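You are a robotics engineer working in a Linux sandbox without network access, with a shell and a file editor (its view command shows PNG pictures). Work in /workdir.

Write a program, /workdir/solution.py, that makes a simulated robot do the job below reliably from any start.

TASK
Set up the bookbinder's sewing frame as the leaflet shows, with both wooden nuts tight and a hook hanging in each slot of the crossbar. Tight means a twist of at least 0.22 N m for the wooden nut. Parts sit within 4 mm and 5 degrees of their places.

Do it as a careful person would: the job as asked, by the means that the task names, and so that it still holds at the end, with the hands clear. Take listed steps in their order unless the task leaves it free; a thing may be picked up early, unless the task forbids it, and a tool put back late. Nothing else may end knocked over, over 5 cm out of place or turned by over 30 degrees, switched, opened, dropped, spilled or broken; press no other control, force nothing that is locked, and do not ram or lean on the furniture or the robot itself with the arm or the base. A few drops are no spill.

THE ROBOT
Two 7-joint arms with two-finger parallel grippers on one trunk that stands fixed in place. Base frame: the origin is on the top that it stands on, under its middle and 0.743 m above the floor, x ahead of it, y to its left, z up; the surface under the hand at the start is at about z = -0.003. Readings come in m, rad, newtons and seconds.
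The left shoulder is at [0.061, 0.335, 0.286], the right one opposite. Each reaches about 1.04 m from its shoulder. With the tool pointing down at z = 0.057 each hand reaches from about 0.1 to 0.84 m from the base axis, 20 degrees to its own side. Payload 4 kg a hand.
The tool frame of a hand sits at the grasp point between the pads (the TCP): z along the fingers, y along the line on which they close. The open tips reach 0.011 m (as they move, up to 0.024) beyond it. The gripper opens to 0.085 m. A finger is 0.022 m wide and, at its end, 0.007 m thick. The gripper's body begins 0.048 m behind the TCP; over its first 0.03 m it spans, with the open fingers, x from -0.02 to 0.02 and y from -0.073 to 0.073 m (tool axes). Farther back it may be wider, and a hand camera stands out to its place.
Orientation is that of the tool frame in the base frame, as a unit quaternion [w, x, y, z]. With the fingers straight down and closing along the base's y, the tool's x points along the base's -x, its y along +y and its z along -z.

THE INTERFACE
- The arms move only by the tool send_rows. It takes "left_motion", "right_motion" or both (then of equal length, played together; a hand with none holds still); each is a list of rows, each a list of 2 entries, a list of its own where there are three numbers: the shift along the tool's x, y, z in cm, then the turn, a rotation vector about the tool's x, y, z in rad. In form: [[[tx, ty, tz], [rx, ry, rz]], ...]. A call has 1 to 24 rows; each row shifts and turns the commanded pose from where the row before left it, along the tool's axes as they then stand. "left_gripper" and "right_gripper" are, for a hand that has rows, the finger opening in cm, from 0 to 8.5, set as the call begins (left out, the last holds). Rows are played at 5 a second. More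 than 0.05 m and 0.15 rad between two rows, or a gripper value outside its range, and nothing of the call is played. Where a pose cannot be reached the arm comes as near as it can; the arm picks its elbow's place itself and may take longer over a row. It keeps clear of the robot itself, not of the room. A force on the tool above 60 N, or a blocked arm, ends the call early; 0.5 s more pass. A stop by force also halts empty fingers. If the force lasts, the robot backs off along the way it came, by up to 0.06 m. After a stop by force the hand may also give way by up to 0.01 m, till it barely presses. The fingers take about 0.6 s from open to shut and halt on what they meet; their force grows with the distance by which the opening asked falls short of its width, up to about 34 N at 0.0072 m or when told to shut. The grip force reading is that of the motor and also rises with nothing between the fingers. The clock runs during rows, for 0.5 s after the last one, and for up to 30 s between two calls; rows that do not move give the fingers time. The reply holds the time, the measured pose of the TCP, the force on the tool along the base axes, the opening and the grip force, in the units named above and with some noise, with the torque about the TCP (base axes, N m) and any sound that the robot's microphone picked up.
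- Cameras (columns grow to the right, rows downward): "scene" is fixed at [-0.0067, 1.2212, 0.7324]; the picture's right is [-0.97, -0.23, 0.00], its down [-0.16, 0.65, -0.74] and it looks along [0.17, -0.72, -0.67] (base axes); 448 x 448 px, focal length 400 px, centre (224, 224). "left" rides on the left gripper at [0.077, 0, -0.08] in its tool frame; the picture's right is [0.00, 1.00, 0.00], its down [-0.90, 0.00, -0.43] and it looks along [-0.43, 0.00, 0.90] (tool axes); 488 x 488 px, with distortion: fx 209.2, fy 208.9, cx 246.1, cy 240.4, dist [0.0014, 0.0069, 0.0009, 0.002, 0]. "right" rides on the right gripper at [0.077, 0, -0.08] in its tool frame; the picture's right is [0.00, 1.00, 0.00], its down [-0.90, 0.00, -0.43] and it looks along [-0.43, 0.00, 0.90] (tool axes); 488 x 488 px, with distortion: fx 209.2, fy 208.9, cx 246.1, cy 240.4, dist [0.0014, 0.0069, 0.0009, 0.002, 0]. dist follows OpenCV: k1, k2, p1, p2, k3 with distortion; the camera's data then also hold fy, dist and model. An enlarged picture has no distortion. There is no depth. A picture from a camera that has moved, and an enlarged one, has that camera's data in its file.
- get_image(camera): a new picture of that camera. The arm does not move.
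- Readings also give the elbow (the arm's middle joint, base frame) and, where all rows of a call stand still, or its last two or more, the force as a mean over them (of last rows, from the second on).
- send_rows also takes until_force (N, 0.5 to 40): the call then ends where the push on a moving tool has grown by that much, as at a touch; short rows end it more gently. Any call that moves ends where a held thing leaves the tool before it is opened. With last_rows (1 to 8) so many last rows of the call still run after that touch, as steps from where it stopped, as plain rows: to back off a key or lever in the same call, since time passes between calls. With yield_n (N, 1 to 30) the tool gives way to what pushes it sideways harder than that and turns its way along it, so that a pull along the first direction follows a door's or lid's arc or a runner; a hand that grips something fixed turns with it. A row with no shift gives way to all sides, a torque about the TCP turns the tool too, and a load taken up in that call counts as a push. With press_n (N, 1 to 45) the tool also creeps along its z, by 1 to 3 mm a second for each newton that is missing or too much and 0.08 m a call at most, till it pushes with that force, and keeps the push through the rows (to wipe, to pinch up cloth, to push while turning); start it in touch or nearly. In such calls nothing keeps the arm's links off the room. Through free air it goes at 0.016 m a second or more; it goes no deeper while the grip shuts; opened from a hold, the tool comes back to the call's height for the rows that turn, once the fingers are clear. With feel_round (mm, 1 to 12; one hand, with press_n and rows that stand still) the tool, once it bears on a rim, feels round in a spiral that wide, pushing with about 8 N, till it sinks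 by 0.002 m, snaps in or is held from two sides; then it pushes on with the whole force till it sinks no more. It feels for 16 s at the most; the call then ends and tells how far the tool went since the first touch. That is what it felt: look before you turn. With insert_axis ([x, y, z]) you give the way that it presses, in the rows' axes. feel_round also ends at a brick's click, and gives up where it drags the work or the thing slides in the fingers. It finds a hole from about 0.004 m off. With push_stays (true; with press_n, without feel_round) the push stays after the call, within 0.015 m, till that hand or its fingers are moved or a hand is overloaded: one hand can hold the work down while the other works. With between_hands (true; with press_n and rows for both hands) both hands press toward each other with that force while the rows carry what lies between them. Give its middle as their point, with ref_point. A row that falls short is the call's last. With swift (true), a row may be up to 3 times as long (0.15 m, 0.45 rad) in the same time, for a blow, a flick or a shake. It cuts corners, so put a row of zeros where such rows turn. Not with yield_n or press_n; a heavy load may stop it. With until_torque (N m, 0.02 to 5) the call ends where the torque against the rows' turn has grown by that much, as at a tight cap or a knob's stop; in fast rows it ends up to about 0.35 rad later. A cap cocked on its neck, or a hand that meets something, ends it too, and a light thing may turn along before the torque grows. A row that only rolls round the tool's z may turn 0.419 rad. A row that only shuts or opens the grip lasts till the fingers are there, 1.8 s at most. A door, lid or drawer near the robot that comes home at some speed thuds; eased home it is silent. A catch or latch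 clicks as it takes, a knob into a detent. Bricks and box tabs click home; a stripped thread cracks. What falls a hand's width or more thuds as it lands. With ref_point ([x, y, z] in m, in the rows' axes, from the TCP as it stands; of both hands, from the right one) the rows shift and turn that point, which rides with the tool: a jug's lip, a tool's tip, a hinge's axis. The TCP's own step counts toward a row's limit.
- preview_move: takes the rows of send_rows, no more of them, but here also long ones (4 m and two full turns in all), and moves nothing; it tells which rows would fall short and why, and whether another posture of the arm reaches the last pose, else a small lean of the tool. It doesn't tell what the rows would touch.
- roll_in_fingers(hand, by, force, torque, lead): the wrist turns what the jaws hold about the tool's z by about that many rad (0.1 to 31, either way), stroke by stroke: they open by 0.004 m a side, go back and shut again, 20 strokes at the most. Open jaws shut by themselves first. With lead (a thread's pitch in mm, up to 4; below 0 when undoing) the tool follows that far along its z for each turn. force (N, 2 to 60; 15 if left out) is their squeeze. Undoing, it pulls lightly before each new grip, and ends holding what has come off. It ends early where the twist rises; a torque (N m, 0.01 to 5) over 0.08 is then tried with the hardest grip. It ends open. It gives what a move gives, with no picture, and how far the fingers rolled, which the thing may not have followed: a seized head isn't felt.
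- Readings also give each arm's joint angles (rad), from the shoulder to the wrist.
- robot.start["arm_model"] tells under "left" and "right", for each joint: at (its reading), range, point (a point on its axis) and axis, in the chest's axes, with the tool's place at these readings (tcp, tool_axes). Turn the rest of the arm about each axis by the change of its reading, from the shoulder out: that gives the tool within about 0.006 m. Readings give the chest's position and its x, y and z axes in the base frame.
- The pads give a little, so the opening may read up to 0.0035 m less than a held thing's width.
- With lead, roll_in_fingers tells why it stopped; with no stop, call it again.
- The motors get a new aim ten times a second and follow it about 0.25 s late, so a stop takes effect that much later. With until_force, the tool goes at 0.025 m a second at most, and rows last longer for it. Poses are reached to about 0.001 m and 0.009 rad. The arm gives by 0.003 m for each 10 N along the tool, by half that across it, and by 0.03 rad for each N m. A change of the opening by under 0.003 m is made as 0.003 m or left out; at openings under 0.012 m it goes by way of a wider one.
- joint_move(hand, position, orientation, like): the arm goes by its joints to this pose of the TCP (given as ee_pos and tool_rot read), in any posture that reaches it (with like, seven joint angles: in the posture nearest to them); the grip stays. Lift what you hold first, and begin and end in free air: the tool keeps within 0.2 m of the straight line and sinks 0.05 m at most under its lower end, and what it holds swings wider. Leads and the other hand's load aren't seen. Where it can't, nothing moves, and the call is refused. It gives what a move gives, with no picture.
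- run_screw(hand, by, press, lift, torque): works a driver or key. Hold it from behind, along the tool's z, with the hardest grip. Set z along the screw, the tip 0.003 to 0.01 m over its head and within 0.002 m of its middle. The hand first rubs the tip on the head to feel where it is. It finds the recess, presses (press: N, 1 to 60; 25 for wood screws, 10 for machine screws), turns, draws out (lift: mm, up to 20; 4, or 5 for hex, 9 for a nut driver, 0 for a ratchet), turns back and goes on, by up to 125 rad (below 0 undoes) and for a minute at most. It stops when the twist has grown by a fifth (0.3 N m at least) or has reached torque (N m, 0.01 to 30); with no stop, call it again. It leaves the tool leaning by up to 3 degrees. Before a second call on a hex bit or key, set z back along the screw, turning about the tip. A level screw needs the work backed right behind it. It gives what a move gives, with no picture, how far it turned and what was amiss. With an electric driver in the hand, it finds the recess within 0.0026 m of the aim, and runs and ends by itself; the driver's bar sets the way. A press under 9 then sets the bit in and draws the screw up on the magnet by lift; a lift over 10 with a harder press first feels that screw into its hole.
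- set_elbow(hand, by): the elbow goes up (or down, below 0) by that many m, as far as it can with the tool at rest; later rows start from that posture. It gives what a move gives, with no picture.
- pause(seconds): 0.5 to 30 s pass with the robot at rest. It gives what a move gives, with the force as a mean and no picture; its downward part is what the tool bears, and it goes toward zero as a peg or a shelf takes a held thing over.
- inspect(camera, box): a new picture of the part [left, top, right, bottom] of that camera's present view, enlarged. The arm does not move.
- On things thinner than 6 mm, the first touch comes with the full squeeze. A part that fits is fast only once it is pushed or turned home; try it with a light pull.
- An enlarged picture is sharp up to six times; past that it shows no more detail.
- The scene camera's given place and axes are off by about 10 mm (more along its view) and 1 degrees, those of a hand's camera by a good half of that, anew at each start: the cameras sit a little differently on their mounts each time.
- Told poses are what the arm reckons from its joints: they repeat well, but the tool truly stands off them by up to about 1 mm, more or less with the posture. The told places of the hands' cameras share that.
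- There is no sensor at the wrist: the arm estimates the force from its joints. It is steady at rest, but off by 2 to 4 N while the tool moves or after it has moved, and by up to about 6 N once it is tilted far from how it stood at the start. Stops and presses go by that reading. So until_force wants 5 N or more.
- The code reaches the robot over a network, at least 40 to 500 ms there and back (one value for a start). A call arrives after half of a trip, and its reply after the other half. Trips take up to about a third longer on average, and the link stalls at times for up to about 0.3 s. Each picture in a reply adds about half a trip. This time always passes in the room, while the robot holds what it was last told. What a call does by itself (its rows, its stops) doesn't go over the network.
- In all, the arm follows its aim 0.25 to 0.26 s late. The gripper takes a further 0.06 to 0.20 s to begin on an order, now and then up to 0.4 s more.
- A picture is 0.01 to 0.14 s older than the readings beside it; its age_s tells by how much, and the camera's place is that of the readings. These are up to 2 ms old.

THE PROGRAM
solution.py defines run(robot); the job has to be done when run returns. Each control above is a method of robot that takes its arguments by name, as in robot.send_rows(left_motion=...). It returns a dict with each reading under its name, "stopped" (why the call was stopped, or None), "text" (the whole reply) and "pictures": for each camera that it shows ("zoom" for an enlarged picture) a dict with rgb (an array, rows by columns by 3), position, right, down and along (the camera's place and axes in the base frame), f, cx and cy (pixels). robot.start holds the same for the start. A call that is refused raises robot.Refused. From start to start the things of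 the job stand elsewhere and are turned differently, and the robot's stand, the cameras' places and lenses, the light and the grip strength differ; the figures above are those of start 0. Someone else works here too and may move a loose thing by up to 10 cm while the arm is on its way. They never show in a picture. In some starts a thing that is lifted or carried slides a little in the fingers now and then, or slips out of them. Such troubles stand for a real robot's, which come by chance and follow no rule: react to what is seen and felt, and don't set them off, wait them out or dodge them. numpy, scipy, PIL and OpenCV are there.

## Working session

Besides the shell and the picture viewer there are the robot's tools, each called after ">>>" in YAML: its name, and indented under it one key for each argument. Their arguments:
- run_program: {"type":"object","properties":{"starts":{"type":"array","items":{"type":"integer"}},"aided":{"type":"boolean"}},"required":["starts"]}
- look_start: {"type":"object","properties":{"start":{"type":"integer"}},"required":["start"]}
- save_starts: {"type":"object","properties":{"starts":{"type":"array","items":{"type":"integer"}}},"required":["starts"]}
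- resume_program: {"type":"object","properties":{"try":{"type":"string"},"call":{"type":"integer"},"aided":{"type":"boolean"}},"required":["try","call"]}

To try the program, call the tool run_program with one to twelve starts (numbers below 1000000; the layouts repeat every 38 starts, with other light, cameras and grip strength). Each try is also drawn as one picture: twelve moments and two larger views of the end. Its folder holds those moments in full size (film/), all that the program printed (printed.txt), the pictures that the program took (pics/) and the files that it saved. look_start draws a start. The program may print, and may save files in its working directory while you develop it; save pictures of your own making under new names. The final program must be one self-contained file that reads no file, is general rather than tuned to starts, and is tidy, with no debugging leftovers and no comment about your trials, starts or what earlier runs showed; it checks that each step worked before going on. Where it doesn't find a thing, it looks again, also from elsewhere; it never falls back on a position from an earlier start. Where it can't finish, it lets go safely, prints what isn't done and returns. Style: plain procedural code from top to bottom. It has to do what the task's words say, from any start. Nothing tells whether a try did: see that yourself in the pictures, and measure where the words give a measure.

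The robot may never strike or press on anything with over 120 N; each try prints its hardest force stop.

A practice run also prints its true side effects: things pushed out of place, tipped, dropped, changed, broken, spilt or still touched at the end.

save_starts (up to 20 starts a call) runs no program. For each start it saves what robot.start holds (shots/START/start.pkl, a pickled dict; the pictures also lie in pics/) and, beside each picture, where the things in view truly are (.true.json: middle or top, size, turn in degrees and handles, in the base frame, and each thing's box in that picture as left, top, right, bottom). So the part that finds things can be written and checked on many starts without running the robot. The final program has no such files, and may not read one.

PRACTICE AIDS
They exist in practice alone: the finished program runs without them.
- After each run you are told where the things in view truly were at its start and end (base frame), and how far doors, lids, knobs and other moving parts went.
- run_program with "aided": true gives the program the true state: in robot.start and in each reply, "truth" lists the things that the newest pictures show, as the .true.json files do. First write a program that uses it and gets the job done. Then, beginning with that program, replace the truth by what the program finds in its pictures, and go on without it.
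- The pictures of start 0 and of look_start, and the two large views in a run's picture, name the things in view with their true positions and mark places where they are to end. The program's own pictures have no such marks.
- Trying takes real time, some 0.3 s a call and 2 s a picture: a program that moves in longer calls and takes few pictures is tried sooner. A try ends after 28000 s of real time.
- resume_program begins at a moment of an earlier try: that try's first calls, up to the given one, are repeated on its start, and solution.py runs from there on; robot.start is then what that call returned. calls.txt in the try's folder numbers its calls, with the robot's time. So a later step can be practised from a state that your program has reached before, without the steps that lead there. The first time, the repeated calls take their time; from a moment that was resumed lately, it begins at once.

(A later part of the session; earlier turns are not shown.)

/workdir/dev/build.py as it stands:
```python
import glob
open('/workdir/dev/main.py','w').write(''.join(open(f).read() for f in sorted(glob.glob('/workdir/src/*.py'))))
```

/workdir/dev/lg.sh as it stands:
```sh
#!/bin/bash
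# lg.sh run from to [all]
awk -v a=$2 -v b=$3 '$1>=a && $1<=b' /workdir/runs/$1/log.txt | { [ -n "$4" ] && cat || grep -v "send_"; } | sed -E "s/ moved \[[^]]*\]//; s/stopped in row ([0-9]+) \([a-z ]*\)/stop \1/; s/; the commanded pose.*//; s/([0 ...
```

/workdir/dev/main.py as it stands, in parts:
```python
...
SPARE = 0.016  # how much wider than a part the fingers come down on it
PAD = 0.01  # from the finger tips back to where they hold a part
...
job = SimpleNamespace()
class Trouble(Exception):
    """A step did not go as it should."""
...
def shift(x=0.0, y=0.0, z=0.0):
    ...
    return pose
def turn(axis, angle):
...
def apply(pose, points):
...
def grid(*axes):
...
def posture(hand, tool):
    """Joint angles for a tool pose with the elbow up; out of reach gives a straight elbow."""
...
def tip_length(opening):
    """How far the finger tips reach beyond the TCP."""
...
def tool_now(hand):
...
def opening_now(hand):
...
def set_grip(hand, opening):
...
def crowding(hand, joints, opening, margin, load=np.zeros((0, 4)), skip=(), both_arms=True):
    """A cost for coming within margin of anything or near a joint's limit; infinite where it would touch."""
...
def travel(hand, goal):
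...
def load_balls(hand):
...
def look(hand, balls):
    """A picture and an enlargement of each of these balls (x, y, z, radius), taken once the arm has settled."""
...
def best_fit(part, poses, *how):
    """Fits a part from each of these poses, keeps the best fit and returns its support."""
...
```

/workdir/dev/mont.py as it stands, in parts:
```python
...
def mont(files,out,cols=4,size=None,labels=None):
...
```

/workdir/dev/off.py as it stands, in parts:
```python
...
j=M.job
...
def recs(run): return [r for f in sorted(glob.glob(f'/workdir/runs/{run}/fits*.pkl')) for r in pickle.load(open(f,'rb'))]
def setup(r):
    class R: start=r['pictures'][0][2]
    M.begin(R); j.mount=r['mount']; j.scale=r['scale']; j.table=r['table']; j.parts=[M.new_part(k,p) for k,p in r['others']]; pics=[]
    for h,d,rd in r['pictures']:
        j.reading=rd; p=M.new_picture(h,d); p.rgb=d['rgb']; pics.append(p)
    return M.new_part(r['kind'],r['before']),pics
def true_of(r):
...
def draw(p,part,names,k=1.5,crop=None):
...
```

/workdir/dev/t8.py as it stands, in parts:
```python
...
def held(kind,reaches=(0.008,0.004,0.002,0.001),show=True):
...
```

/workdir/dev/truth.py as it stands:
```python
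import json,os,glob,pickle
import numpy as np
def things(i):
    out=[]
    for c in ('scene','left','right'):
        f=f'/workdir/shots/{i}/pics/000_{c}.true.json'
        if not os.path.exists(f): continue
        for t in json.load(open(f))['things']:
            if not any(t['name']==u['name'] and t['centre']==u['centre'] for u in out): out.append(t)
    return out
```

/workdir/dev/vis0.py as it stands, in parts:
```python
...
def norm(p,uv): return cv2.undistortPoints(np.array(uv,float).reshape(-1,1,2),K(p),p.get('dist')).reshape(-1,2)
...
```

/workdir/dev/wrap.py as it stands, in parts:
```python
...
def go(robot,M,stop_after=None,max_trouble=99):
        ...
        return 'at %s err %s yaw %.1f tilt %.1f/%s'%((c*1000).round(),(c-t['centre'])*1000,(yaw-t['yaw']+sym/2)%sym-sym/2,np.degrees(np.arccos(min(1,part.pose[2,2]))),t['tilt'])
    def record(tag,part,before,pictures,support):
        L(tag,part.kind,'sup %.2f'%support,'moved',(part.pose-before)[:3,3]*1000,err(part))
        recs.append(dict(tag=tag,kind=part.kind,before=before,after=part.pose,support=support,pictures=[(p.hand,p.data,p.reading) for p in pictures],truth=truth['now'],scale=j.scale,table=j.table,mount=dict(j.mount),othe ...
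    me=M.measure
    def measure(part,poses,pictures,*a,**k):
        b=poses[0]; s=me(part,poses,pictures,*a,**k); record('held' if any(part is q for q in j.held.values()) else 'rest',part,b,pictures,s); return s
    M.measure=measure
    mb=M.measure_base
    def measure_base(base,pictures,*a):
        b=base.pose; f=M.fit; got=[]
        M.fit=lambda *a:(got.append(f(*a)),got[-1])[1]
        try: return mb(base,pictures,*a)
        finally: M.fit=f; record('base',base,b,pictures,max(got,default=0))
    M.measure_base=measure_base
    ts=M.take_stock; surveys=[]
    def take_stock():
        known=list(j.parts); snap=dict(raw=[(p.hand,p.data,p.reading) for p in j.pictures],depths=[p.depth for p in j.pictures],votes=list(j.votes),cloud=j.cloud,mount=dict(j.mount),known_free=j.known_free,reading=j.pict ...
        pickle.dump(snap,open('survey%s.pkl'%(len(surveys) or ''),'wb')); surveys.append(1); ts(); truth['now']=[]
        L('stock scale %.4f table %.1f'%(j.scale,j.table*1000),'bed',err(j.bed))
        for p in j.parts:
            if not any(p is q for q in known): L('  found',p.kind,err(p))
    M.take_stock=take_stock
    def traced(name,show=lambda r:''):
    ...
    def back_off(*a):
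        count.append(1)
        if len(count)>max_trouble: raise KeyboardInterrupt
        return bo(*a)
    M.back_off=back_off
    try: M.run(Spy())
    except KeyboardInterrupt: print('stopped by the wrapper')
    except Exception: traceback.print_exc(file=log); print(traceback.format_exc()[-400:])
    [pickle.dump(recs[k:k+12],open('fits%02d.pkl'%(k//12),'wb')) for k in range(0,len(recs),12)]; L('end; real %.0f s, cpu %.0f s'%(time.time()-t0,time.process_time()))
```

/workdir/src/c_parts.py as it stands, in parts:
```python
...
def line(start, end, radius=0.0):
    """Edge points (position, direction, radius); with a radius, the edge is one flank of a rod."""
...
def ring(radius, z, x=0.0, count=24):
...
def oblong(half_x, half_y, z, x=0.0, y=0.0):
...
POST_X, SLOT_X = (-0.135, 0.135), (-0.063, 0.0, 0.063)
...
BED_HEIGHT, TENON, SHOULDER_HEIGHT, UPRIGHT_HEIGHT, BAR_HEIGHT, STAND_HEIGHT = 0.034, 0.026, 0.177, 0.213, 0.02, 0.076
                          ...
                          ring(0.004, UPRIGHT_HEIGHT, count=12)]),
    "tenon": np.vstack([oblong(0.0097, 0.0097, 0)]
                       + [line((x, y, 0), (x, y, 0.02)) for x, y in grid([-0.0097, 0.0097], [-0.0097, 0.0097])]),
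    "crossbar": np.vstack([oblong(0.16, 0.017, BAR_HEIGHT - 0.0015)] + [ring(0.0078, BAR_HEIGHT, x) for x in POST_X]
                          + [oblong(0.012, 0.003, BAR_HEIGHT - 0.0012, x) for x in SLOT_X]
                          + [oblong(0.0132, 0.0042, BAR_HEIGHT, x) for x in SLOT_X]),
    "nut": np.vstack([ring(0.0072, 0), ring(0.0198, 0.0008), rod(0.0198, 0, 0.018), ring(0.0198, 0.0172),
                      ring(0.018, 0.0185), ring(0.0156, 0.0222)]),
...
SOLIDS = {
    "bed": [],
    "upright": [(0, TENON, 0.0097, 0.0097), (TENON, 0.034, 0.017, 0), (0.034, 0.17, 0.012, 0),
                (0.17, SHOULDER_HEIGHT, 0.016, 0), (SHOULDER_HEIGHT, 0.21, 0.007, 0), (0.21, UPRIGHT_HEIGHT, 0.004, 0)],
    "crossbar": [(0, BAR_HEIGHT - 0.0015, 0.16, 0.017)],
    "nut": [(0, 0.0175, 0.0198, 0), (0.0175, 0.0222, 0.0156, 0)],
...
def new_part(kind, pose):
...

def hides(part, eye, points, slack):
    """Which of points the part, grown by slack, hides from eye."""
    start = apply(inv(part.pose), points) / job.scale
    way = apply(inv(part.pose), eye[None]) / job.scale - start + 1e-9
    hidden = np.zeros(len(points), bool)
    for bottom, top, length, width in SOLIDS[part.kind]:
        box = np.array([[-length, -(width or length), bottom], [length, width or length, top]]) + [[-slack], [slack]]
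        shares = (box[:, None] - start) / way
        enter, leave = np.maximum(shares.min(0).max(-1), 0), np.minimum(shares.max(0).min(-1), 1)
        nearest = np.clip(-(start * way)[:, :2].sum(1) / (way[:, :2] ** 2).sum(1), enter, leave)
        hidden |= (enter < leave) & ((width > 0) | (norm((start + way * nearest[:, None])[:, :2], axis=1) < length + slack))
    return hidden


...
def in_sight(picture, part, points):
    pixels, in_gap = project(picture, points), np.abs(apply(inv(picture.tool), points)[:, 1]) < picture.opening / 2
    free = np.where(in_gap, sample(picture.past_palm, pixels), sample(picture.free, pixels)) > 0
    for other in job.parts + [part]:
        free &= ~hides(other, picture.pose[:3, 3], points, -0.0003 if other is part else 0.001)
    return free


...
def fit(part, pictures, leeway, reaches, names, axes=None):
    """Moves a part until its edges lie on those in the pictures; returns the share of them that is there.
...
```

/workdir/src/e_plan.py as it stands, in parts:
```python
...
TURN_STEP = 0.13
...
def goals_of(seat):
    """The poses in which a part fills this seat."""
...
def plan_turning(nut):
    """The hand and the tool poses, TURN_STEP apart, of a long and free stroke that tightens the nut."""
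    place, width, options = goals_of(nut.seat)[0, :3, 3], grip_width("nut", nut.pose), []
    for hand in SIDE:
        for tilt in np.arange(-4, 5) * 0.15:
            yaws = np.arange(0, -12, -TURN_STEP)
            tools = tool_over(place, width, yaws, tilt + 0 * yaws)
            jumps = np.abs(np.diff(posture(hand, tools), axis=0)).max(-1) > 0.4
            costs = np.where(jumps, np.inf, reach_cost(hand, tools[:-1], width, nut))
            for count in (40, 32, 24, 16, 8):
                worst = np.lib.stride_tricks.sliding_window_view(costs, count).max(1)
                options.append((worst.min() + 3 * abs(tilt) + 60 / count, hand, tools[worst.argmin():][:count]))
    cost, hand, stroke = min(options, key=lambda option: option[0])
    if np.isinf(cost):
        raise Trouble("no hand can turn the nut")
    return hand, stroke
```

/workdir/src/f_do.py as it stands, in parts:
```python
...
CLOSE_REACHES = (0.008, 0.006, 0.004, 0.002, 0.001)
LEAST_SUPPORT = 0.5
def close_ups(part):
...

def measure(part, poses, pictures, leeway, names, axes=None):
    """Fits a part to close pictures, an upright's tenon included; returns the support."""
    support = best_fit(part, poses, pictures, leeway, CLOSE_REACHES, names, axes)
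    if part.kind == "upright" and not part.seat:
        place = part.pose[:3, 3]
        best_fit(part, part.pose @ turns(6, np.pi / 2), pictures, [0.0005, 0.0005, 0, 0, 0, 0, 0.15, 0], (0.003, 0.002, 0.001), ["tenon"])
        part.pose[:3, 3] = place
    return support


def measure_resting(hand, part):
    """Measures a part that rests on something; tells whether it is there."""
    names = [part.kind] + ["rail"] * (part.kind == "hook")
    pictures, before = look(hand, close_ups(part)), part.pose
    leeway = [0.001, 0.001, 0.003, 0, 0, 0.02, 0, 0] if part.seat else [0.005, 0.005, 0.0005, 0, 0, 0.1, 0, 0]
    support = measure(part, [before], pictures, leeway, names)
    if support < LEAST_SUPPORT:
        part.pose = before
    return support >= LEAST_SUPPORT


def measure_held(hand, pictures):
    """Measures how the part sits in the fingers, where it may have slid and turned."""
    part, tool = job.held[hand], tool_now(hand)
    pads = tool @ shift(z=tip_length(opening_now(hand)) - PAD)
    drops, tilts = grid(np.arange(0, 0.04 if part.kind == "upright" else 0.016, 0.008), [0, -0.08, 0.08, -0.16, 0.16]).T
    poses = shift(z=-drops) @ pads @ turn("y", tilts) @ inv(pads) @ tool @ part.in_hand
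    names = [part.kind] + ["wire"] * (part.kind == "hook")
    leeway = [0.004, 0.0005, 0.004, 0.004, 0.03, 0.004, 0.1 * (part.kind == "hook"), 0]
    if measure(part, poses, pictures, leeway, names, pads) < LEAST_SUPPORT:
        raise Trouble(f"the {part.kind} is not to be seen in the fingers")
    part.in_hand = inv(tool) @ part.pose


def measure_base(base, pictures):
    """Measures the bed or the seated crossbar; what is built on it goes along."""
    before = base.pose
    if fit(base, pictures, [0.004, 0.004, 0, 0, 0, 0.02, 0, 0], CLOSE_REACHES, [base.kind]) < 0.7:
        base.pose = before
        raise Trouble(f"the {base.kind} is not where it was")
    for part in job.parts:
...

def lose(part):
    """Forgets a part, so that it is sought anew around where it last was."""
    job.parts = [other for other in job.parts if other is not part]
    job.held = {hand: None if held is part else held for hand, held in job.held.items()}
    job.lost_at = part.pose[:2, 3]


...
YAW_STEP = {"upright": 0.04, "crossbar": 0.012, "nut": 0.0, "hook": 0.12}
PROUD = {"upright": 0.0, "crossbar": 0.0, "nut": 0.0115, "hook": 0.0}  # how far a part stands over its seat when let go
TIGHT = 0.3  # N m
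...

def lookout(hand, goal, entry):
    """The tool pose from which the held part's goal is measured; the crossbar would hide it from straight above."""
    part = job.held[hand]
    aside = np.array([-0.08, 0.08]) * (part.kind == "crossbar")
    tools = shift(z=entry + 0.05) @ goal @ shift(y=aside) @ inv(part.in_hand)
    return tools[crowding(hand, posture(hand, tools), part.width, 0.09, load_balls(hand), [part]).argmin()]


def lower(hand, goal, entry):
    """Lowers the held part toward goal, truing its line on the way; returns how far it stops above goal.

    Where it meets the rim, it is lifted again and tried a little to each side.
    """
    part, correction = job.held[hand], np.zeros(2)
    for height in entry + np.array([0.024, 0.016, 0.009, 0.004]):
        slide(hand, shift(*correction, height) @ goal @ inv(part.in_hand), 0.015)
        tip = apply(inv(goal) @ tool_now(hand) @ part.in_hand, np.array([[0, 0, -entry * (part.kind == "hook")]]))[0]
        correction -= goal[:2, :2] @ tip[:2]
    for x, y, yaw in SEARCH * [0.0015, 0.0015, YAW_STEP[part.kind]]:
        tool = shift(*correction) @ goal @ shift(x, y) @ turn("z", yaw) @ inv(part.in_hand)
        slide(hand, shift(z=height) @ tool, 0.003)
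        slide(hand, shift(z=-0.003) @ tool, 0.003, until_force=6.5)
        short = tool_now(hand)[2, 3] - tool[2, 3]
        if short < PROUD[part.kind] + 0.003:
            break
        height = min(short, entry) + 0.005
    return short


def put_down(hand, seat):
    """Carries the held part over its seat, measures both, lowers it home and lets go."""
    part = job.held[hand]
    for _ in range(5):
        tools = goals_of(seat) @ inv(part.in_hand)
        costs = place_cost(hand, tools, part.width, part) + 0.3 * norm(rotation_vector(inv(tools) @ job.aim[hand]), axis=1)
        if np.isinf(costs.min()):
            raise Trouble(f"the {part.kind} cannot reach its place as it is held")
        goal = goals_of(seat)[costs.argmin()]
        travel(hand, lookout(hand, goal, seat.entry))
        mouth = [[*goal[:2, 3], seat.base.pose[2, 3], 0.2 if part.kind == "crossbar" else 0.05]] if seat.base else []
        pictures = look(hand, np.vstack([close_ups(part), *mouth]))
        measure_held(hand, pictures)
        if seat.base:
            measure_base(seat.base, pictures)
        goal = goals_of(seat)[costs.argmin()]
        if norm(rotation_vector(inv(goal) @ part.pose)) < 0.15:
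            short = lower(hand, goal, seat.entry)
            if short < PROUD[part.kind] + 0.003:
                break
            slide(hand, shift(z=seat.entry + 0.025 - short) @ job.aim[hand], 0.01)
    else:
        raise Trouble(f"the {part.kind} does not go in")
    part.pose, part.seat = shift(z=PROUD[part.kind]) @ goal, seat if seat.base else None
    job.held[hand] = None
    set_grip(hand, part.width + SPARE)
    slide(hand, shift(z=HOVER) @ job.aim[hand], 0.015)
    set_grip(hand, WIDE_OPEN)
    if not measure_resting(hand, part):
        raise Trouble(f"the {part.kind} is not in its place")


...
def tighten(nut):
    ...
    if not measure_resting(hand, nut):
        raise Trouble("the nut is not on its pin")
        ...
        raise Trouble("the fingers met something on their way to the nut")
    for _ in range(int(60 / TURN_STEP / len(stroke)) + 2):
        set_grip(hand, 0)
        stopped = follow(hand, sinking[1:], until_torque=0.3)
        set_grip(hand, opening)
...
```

```bash
cd /workdir && python - <<'E'
p='src/c_parts.py'; s=open(p).read()
s=s.replace('''    "tenon": np.vstack([oblong(0.0097, 0.0097, 0)]
                       + [line((x, y, 0), (x, y, 0.02)) for x, y in grid([-0.0097, 0.0097], [-0.0097, 0.0097])]),
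    "crossbar": np.vstack([oblong(0.16, 0.017, BAR_HEIGHT - 0.0015)] + [ring(0.0078, BAR_HEIGHT, x) for x in POST_X]
                          + [oblong(0.012, 0.003, BAR_HEIGHT - 0.0012, x) for x in SLOT_X]
                          + [oblong(0.0132, 0.0042, BAR_HEIGHT, x) for x in SLOT_X]),
''','''    "tenon": np.vstack([oblong(0.0101, 0.0101, 0.001)]
                       + [line((x, y, 0), (x, y, 0.02)) for x, y in grid([-0.0101, 0.0101], [-0.0101, 0.0101])]),
    "crossbar": np.vstack([oblong(0.16, 0.0169, BAR_HEIGHT - 0.0015)] + [ring(0.0076, BAR_HEIGHT, x) for x in POST_X]
                          + [oblong(0.0118, 0.0028, BAR_HEIGHT - 0.0012, x) for x in SLOT_X]),
    "chamfers": np.vstack([oblong(0.0132, 0.0042, BAR_HEIGHT, x) for x in SLOT_X]),
''')
s=s.replace('(0, TENON, 0.0097, 0.0097)','(0.001, TENON, 0.0101, 0.0101)')
s=s.replace('''def hides(part, eye, points, slack):
    """Which of points the part, grown by slack, hides from eye."""
    start = apply(inv(part.pose), points) / job.scale
    way = apply(inv(part.pose), eye[None]) / job.scale - start + 1e-9
    hidden = np.zeros(len(points), bool)
    for bottom, top, length, width in SOLIDS[part.kind]:''','''def hides(kind, pose, eye, points, slack):
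    """Which of points a part, grown by slack, hides from eye."""
    start = apply(inv(pose), points) / job.scale
    way = apply(inv(pose), eye[None]) / job.scale - start + 1e-9
    hidden = np.zeros(len(points), bool)
    for bottom, top, length, width in SOLIDS[kind]:''')
s=s.replace('''    for other in job.parts + [part]:
        free &= ~hides(other, picture.pose[:3, 3], points, -0.0003 if other is part else 0.001)
    return free
''','''    for other in job.parts:
        if other is not part:
            pose = picture.tool @ other.in_hand if other is job.held[picture.hand] else other.pose
            free &= ~hides(other.kind, pose, picture.pose[:3, 3], points, 0.001)
    return free & ~hides(part.kind, part.pose, picture.pose[:3, 3], points, -0.0003)
''')
open(p,'w').write(s)

p='src/f_do.py'; s=open(p).read()
a=s.index('def measure(part'); b=s.index('def lose(part')
s=s[:a]+'''def measure(part, poses, pictures, leeway, names, axes=None):
    """Fits a part to close pictures, then its finer edges; returns the support."""
    support = best_fit(part, poses, pictures, leeway, CLOSE_REACHES, names, axes)
    if part.kind == "crossbar":
        fit(part, pictures, np.multiply(leeway, 0.5), (0.002, 0.001), ["crossbar", "chamfers"], axes)
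    if part.kind == "upright" and not part.seat:
        place, poses = part.pose[:3, 3], part.pose @ turn("z", np.array([0, 1, -1, 2, -2, 3]) * np.pi / 12)
        best_fit(part, poses, pictures, [0.0007, 0.0007, 0, 0, 0, 0, 0.12, 0], (0.003, 0.002, 0.001), ["tenon"])
        part.pose[:3, 3] = place
    return support


def measure_resting(hand, part):
    """Measures a part that rests on something; tells whether it is there."""
    names = [part.kind] + ["rail"] * (part.kind == "hook")
    pictures, before = look(hand, close_ups(part)), part.pose
    leeway = [0.002, 0.002, 0, 0, 0, 0.02, 0, 0] if part.seat else [0.005, 0.005, 0.0005, 0, 0, 0.1, 0, 0]
    support = measure(part, [before], pictures, leeway, names)
    if support < LEAST_SUPPORT:
        part.pose = before
    return support >= LEAST_SUPPORT


def measure_held(hand, pictures):
    """Measures how the part sits in the fingers, where it may have slid and turned."""
    part, tool = job.held[hand], tool_now(hand)
    carried = [SimpleNamespace(**{**vars(p), "pose": tool @ inv(p.tool) @ p.pose, "tool": tool}) for p in pictures]
    pads = tool @ shift(z=tip_length(opening_now(hand)) - PAD)
    drops, tilts = grid(np.arange(0, 0.04 if part.kind == "upright" else 0.016, 0.008), [0, -0.08, 0.08, -0.16, 0.16]).T
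    poses = shift(z=-drops) @ pads @ turn("y", tilts) @ inv(pads) @ tool @ part.in_hand
    names = [part.kind] + ["wire"] * (part.kind == "hook")
    leeway = [0.004, 0.0005, 0.004, 0.004, 0.03, 0.004, 0.05 * (part.kind == "hook"), 0]
    if measure(part, poses, carried, leeway, names, pads) < LEAST_SUPPORT:
        raise Trouble(f"the {part.kind} is not to be seen in the fingers")
    part.in_hand = inv(tool) @ part.pose


def measure_base(base, pictures):
    """Measures the bed or the seated crossbar; what is built on it goes along."""
    before = base.pose
    if measure(base, [before], pictures, [0.004, 0.004, 0, 0, 0, 0.02, 0, 0], [base.kind]) < LEAST_SUPPORT:
        base.pose = before
        raise Trouble(f"the {base.kind} is not where it was")
    for part in job.parts:
        if part.seat and part.seat.base is base:
            part.pose = base.pose @ inv(before) @ part.pose


'''+s[b:]
a=s.index('def lookout('); b=s.index('def lower(')
s=s[:a]+'''def line_up(hand, seat, goal):
    """Measures the held part and its seat, from beside goal and from above it; returns the goal as it then is."""
    part = job.held[hand]
    above = shift(z=seat.entry + 0.05) @ goal @ inv(part.in_hand)
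    sides = above @ shift(y=np.array([-1, 1]) * (0.08 if part.kind == "crossbar" else 0.025))
    beside = sides[crowding(hand, posture(hand, sides), part.width, 0.09, load_balls(hand), [part]).argmin()]
    mouth = [[*goal[:2, 3], max(goal[2, 3] * (part.kind != "crossbar"), job.bed.pose[2, 3]), 0.2 if part.kind == "crossbar" else 0.05]]
    pictures = []
    for move, tool in (travel, beside), (slide, above):
        move(hand, tool)
        pictures += look(hand, np.vstack([close_ups(part), mouth]))
    measure_held(hand, pictures)
    if seat.base:
        measure_base(seat.base, pictures)
    return min(goals_of(seat), key=lambda pose: norm(pose - part.pose))


'''+s[b:]
s=s.replace('''        goal = goals_of(seat)[costs.argmin()]
        travel(hand, lookout(hand, goal, seat.entry))
        mouth = [[*goal[:2, 3], seat.base.pose[2, 3], 0.2 if part.kind == "crossbar" else 0.05]] if seat.base else []
        pictures = look(hand, np.vstack([close_ups(part), *mouth]))
        measure_held(hand, pictures)
        if seat.base:
            measure_base(seat.base, pictures)
        goal = goals_of(seat)[costs.argmin()]
''','''        goal = line_up(hand, seat, goals_of(seat)[costs.argmin()])
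''')
s=s.replace('"nut": 0.0115, "hook": 0.0}','"nut": 0.012, "hook": 0.0}')
s=s.replace('part.pose, part.seat = shift(z=PROUD[part.kind]) @ goal, seat','part.pose, part.seat = shift(z=np.clip(short, 0, PROUD[part.kind])) @ goal, seat')
s=s.replace('''    for _ in range(int(60 / TURN_STEP / len(stroke)) + 2):
        set_grip(hand, 0)
''','''    for _ in range(int(60 / TURN_STEP / len(stroke)) + 2):
        set_grip(hand, opening - SPARE - 0.004)
''')
open(p,'w').write(s)
p='src/e_plan.py'; s=open(p).read()
s=s.replace('worst.min() + 3 * abs(tilt) + 60 / count','worst.min() + 10 * abs(tilt) + 60 / count')
open(p,'w').write(s)

p='dev/wrap.py'; s=open(p).read()
a=s.index('    mb=M.measure_base'); b=s.index('    ts=M.take_stock')
s=s[:a]+s[b:]
s=s.replace("record('held' if any(part is q for q in j.held.values()) else 'rest',part,b,pictures,s)","record({'measure_held':'held','measure_base':'base'}.get(sys._getframe(1).f_code.co_name,'rest'),part,b,pictures,s)")
s=s.replace("others=[(q.kind,q.pose) for q in j.parts if q is not part]))","others=[(q.kind,q.pose) for q in j.parts if q is not part],held={h:(q.kind,q.in_hand,q.pose) for h,q in j.held.items() if q and q is not part}))")
s=s.replace("k//12","k//6").replace("k+12","k+6").replace("len(recs),12","len(recs),6")
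open(p,'w').write(s)
p='dev/off.py'; s=open(p).read()
s=s.replace('''    return M.new_part(r['kind'],r['before']),pics''','''    for h,(k,ih,P) in r.get('held',{}).items():
        q=[q for q in j.parts if q.kind==k and np.allclose(q.pose,P)][0]; q.in_hand=ih; j.held[h]=q
    if r['tag']=='held':
        for p in pics: p.pose=pics[-1].tool@np.linalg.inv(p.tool)@p.pose; p.tool=pics[-1].tool
    return M.new_part(r['kind'],r['before']),pics''')
open(p,'w').write(s)
E
python dev/build.py; rm -rf runs/00* runs/01[0-3]_* runs/01[56]_*
```

```text
(no output)
```

>>> run_program:
  starts: [0,7,8,11]
  aided: true

```text
start 0: the program ran to its end; ended at 917 s after 483 calls; force stops 0; side effects: none; picture: runs/021_start0/film.png
truly, at the start (base frame, m): sewing frame bed middle [0.341, 0.372, 0.014], turned 169.0 degrees; frame upright middle [0.312, 0.546, 0.102], turned 53.0 degrees; frame upright middle [0.07, 0.58, 0.102], turned 114.0 degrees; crossbar middle [0.37, 0.646, 0.007], turned -4.0 degrees; tape hook middle [0.181, 0.187, 0.053], turned -103.0 degrees; tape hook middle [0.169, 0.134, 0.053], turned -103.0 degrees; tape hook middle [0.156, 0.081, 0.053], turned -103.0 degrees; wooden nut middle [0.195, 0.774, 0.009], turned 150.0 degrees; wooden nut middle [0.185, 0.896, 0.009], turned 32.0 degrees; letter o type middle [0.339, -0.04, 0.014], turned -93.0 degrees; letter a type middle [0.289, -0.037, 0.014], turned -93.0 degrees; letter p type middle [0.337, -0.085, 0.014], turned -93.0 degrees; letter e type middle [0.286, -0.082, 0.014], turned -93.0 degrees; hook stand middle [0.169, 0.134, 0.035], turned -103.0 degrees; letter r type middle [0.334, -0.129, 0.014], turned -93.0 degrees; letter g type middle [0.284, -0.127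, 0.014], turned -93.0 degrees
truly, at the end (base frame, m): sewing frame bed middle [0.341, 0.372, 0.014], turned 169.0 degrees; frame upright middle [0.201, 0.348, 0.11], turned 78.0 degrees; frame upright middle [0.463, 0.297, 0.11], turned 79.0 degrees; crossbar middle [0.331, 0.323, 0.189], turned -11.0 degrees; tape hook middle [0.181, 0.187, 0.053], turned -103.0 degrees; tape hook middle [0.169, 0.134, 0.053], turned -103.0 degrees; tape hook middle [0.156, 0.081, 0.053], turned -103.0 degrees; wooden nut middle [0.463, 0.297, 0.211], turned 84.0 degrees; wooden nut middle [0.201, 0.349, 0.211], turned 141.0 degrees; letter o type middle [0.339, -0.04, 0.014], turned -93.0 degrees; letter a type middle [0.289, -0.037, 0.014], turned -93.0 degrees; letter p type middle [0.337, -0.085, 0.014], turned -93.0 degrees; leaflet middle [0.603, -0.395, 0.135], turned -93.0 degrees; letter e type middle [0.286, -0.082, 0.014], turned -93.0 degrees; steel chase middle [0.29, -0.377, 0.006], turned -93.0 degrees; letter r type middle [0.334, -0.129, 0.014], turned -93.0 degrees
Trouble: the hook is not where it was
Trouble: the hook is not where it was
Trouble: the hook is not where it was
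Trouble: a hook is not to be seen
stopped by the wrapper

start 7: the program ran to its end; ended at 723 s after 355 calls; force stops 0; side effects: none; picture: runs/021_start7/film.png
truly, at the start (base frame, m): sewing frame bed middle [0.302, 0.244, 0.016], turned 0.0 degrees; frame upright middle [0.018, 0.714, 0.112], turned -153.0 degrees; frame upright middle [0.352, 0.416, 0.112], turned 3.0 degrees; crossbar middle [0.149, 0.512, 0.008], turned 6.0 degrees; tape hook middle [0.141, 0.041, 0.058], turned -84.0 degrees; tape hook middle [0.147, -0.018, 0.058], turned -84.0 degrees; tape hook middle [0.153, -0.078, 0.058], turned -84.0 degrees; wooden nut middle [0.139, 0.764, 0.011], turned 165.0 degrees; wooden nut middle [0.455, 0.483, 0.011], turned -10.0 degrees; leaflet middle [0.602, -0.521, 0.127], turned -91.0 degrees; letter y type middle [0.32, -0.353, 0.014], turned -91.0 degrees; letter t type middle [0.321, -0.31, 0.014], turned -91.0 degrees; letter r type middle [0.322, -0.266, 0.014], turned -91.0 degrees; letter p type middle [0.323, -0.223, 0.014], turned -91.0 degrees; type case middle [0.297, -0.266, 0.003], turned -91.0 degrees; upright stand middle [0.308, 0.649, 0.015], turned -91.0 degrees
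truly, at the end (base frame, m): sewing frame bed middle [0.302, 0.244, 0.016], turned 0.0 degrees; frame upright middle [0.448, 0.299, 0.12], turned 179.0 degrees; frame upright middle [0.157, 0.298, 0.12], turned 0.0 degrees; crossbar middle [0.303, 0.298, 0.207], turned 0.0 degrees; tape hook middle [0.141, 0.041, 0.058], turned -84.0 degrees; tape hook middle [0.147, -0.018, 0.058], turned -84.0 degrees; tape hook middle [0.153, -0.078, 0.058], turned -84.0 degrees; wooden nut middle [0.167, 0.297, 0.241], turned -162.0 degrees; wooden nut middle [0.448, 0.299, 0.231], turned -176.0 degrees; hook stand middle [0.147, -0.018, 0.038], turned -84.0 degrees
Trouble: the nut is not in its place
Trouble: the nut is not on its pin
Trouble: the nut is not on its pin
Trouble: the nut is not on its pin
stopped by the wrapper

start 8: the program ran to its end; ended at 1030 s after 537 calls; force stops 0; side effects: none; picture: runs/021_start8/film.png
truly, at the start (base frame, m): sewing frame bed middle [0.304, 0.288, 0.015], turned 167.0 degrees; frame upright middle [0.148, 0.771, 0.108], turned 93.0 degrees; frame upright middle [0.268, 0.753, 0.108], turned 130.0 degrees; crossbar middle [0.371, 0.473, 0.008], turned -9.0 degrees; tape hook middle [0.233, 0.065, 0.056], turned -70.0 degrees; tape hook middle [0.252, 0.011, 0.056], turned -70.0 degrees; tape hook middle [0.271, -0.043, 0.056], turned -70.0 degrees; wooden nut middle [0.398, 0.841, 0.011], turned -39.0 degrees; wooden nut middle [0.197, 0.609, 0.011], turned 104.0 degrees; hook stand middle [0.252, 0.011, 0.037], turned -70.0 degrees; letter o type middle [0.33, -0.149, 0.014], turned -96.0 degrees; letter a type middle [0.282, -0.144, 0.014], turned -96.0 degrees; letter p type middle [0.326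, -0.191, 0.014], turned -96.0 degrees; letter e type middle [0.278, -0.186, 0.014], turned -96.0 degrees; letter r type middle [0.322, -0.233, 0.014], turned -96.0 degrees; letter g type middle [0.274, -0.229, 0.014], turned -96.0 degrees
truly, at the end (base frame, m): sewing frame bed middle [0.304, 0.288, 0.015], turned 167.0 degrees; frame upright middle [0.429, 0.206, 0.116], turned 76.0 degrees; frame upright middle [0.156, 0.269, 0.116], turned 76.0 degrees; crossbar middle [0.291, 0.237, 0.199], turned -13.0 degrees; tape hook middle [0.233, 0.065, 0.056], turned -70.0 degrees; tape hook middle [0.252, 0.011, 0.056], turned -70.0 degrees; tape hook middle [0.271, -0.043, 0.056], turned -70.0 degrees; wooden nut middle [0.429, 0.206, 0.222], turned -122.0 degrees; wooden nut middle [0.156, 0.269, 0.222], turned 26.0 degrees; hook stand middle [0.252, 0.011, 0.037], turned -70.0 degrees; letter o type middle [0.33, -0.149, 0.014], turned -96.0 degrees; letter a type middle [0.282, -0.144, 0.014], turned -96.0 degrees; letter p type middle [0.326, -0.191, 0.014], turned -96.0 degrees; letter e type middle [0.278, -0.186, 0.014], turned -96.0 degrees
Trouble: the hook is not where it was
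Trouble: the hook is not where it was
Trouble: the hook is not where it was
Trouble: a hook is not to be seen
stopped by the wrapper

start 11: the program ran to its end; ended at 796 s after 404 calls; force stops 0; side effects: none; picture: runs/021_start11/film.png
truly, at the start (base frame, m): sewing frame bed middle [0.442, 0.312, 0.009], turned -42.0 degrees; frame upright middle [0.677, 0.73, 0.103], turned -17.0 degrees; frame upright middle [0.567, 0.586, 0.103], turned -120.0 degrees; crossbar middle [0.599, 0.444, 0.002], turned 134.0 degrees; tape hook middle [0.213, 0.21, 0.051], turned -122.0 degrees; tape hook middle [0.182, 0.161, 0.051], turned -122.0 degrees; tape hook middle [0.152, 0.112, 0.051], turned -122.0 degrees; wooden nut middle [0.365, 0.608, 0.005], turned -110.0 degrees; wooden nut middle [0.783, 0.416, 0.005], turned -28.0 degrees; hook stand middle [0.182, 0.161, 0.031], turned -122.0 degrees; letter o type middle [0.166, -0.043, 0.009], turned -133.0 degrees; letter a type middle [0.127, -0.007, 0.009], turned -133.0 degrees; upright stand middle [0.703, 0.579, 0.008], turned -133.0 degrees; letter p type middle [0.134, -0.078, 0.009], turned -133.0 degrees; letter e type middle [0.095, -0.042, 0.009], turned -133.0 degrees; letter r type middle [0.102, -0.112, 0.009], turned -133.0 degrees
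truly, at the end (base frame, m): sewing frame bed middle [0.442, 0.312, 0.009], turned -42.0 degrees; frame upright middle [0.582, 0.256, 0.111], turned -42.0 degrees; frame upright middle [0.372, 0.445, 0.111], turned -132.0 degrees; crossbar middle [0.477, 0.351, 0.195], turned 138.0 degrees; tape hook middle [0.213, 0.21, 0.051], turned -122.0 degrees; tape hook middle [0.182, 0.161, 0.051], turned -122.0 degrees; tape hook middle [0.152, 0.112, 0.051], turned -122.0 degrees; wooden nut middle [0.373, 0.445, 0.218], turned 39.0 degrees; wooden nut middle [0.582, 0.257, 0.218], turned 153.0 degrees; hook stand middle [0.182, 0.161, 0.031], turned -122.0 degrees; letter a type middle [0.127, -0.007, 0.009], turned -133.0 degrees; letter o type middle [0.166, -0.043, 0.009], turned -133.0 degrees; letter e type middle [0.095, -0.042, 0.009], turned -133.0 degrees; letter p type middle [0.134, -0.078, 0.009], turned -133.0 degrees; letter g type middle [0.064, -0.076, 0.009], turned -133.0 degrees; type case middle [0.083, -0.094, -0.002], turned -133.0 degrees
Trouble: the hook is not between the fingers
Trouble: the hook is not between the fingers
Trouble: the hook is not where it was
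Trouble: the hook is not where it was
stopped by the wrapper
```

```bash
cd /workdir && for s in 0 8 11; do dev/lg.sh 021_start$s 0 9999 | grep -E "rest hook|twist|plan_turn" | cut -c1-110 | head -16; done; dev/lg.sh 021_start7 660 9999 a | cut -c1-150 | head -30; cd dev; python - <<'E'
from off import *
ims=[]
for run,k in (('021_start0',0),('021_start8',0),('021_start11',1)):
    r=[r for r in recs(run) if r['kind']=='hook'][k]; part,pics=setup(r); part.pose=true_of(r)
    ims+=[draw(p,part,['hook','rail'],1) for p in pics]
r=[r for r in recs('021_start7') if r['kind']=='nut'][-4]; part,pics=setup(r); ims+=[draw(p,part,['nut'],1) for p in pics]
mont(ims,'/tmp/a.png',4)
E
```

```text
 313.9 < plan_turning left tilt 9 n 40
 419.5 < twist_at 0.01
 423.3 < twist_at 0.02
 427.3 < twist_at 0.03
 511.6 < twist_at 0.35
 566.3 < plan_turning left tilt -0 n 16
 775.9 < twist_at 0.17
 779.7 < twist_at 0.61
 793.5 rest hook sup 0.46 at [169. 135. 56.] err [0.4 0.8 3.3] yaw 4.9 tilt 0.0/0
 828.6 rest hook sup 0.28 at [ 281. -194. 54.] err [ 124.7 -275.2 1.4] yaw -34.8 tilt 0.0/0
 886.3 rest hook sup 0.39 at [169. 136. 54.] err [-0.3 1.9 1.4] yaw -0.1 tilt 0.0/0
 376.0 < plan_turning left tilt 9 n 40
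 478.7 < twist_at 0.00
 482.5 < twist_at 0.02
 486.4 < twist_at 0.02
 521.9 < twist_at 0.02
 525.7 < twist_at 0.01
 529.4 < twist_at 0.00
 542.1 < twist_at 0.01
 545.8 < twist_at -0.01
 549.2 < twist_at 0.05
 578.1 < twist_at 0.27
 582.0 < twist_at 0.05
 585.9 < twist_at 0.46
 641.0 < plan_turning left tilt -9 n 16
 707.4 < twist_at 0.02
 710.9 < twist_at 0.03
 300.2 < plan_turning left tilt 9 n 40
 356.1 < twist_at 0.13
 359.7 < twist_at 0.03
 363.3 < twist_at 0.03
 488.6 < twist_at 0.48
 531.0 < plan_turning left tilt -9 n 40
 702.8 < twist_at 0.39
 716.3 rest hook sup 0.54 at [152. 115. 52.] err [-0.1 2.6 0.8] yaw -1.3 tilt 0.0/0
 722.1 rest hook sup 0.45 at [150. 110. 52.] err [-1.6 -2.5 0.8] yaw -0.2 tilt 0.0/0
 729.0 rest hook sup 0.55 at [152. 115. 52.] err [-0.3 3.4 0.8] yaw -0.2 tilt 0.0/0
 735.0 rest hook sup 0.54 at [151. 110. 52.] err [-1. -1.8 0.7] yaw -0.1 tilt 0.0/0
 742.6 rest hook sup 0.42 at [152. 111. 52.] err [ 0.2 -1.3 0.7] yaw -0.1 tilt 0.0/0
 795.3 rest hook sup 0.49 at [152. 116. 53.] err [-0.4 3.8 2.1] yaw -0.2 tilt 0.0/0
 662.4 < pick_up left tilt -17
 662.4 > put_down left nut
 678.9 held nut sup 0.78 at [153. 296. 301.] err [-2. 0.4 -1.3] yaw 0.3 tilt 1.8/0
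 678.9 base crossbar sup 0.70 at [306. 297. 210.] err [ 2.6 -1.4 2.9] yaw -0.2 tilt 0.0/0
 688.4 send_ l {'until_force': 6.5} p [0.1644, 0.296, 0.2614] F [1.4, 1.7, 2.7] M [-0.36, -0.01, 0.19] w 0.0432 stop 4: force
 688.4 < lower short 13.3
 689.6 send_ l {'left_gripper': 5.9412} p [0.1644, 0.296, 0.2613] F [1.3, 1.7, 2.3] M [-0.37, -0.02, 0.19] w 0.0601 
 692.8 send_ l {'left_gripper': 8.5} p [0.1642, 0.2961, 0.3314] F [0.5, 0.0, -0.5] M [0.01, 0.25, -0.14] w 0.0852 
 694.1 rest nut sup 0.22 at [161. 299. 246.] err [-6.2 2.4 5.3] yaw -0.2 tilt 0.0/36
 694.1 !! put_down the nut is not in its place
 697.1 send_ l {'left_gripper': 8.5} p [0.1642, 0.2961, 0.3314] F [0.6, 0.0, -0.4] M [0.0, 0.25, -0.13] w 0.0852 
 699.1 send_ r {'right_gripper': 8.5} p [0.0244, -0.7786, 0.42] F [1.5, 2.2, 0.4] M [-0.36, 0.15, -0.05] w 0.0852 
 699.1 > tighten nut
 699.1 < plan_turning left tilt -9 n 8
 703.4 rest nut sup 0.20 at [161. 298. 246.] err [-5.6 0.7 5.3] yaw -0.2 tilt 0.0/36
 703.4 !! tighten the nut is not on its pin
 706.9 send_ l {'left_gripper': 8.5} p [0.1606, 0.2976, 0.3671] F [0.9, 1.4, 1.6] M [-0.29, 0.26, -0.01] w 0.0852 
 708.9 send_ r {'right_gripper': 8.5} p [0.0244, -0.7786, 0.42] F [1.5, 2.3, 0.4] M [-0.38, 0.14, -0.05] w 0.0852 
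 708.9 > tighten nut
 708.9 < plan_turning left tilt -9 n 8
 712.9 rest nut sup 0.23 at [161. 298. 246.] err [-5.8 0.9 5.3] yaw -0.2 tilt 0.0/36
 712.9 !! tighten the nut is not on its pin
 716.4 send_ l {'left_gripper': 8.5} p [0.1606, 0.2975, 0.3671] F [0.2, 1.2, -0.7] M [-0.14, 0.03, -0.01] w 0.0852 
 718.5 send_ r {'right_gripper': 8.5} p [0.0244, -0.7786, 0.42] F [1.6, 2.4, 0.4] M [-0.4, 0.15, -0.05] w 0.0852 
 718.5 > tighten nut
 718.5 < plan_turning left tilt -9 n 8
 722.4 rest nut sup 0.23 at [161. 298. 246.] err [-5.6 0.8 5.3] yaw -0.2 tilt 0.0/36
 722.4 !! tighten the nut is not on its pin
 722.4 end; real 725 s, cpu 165 s
```

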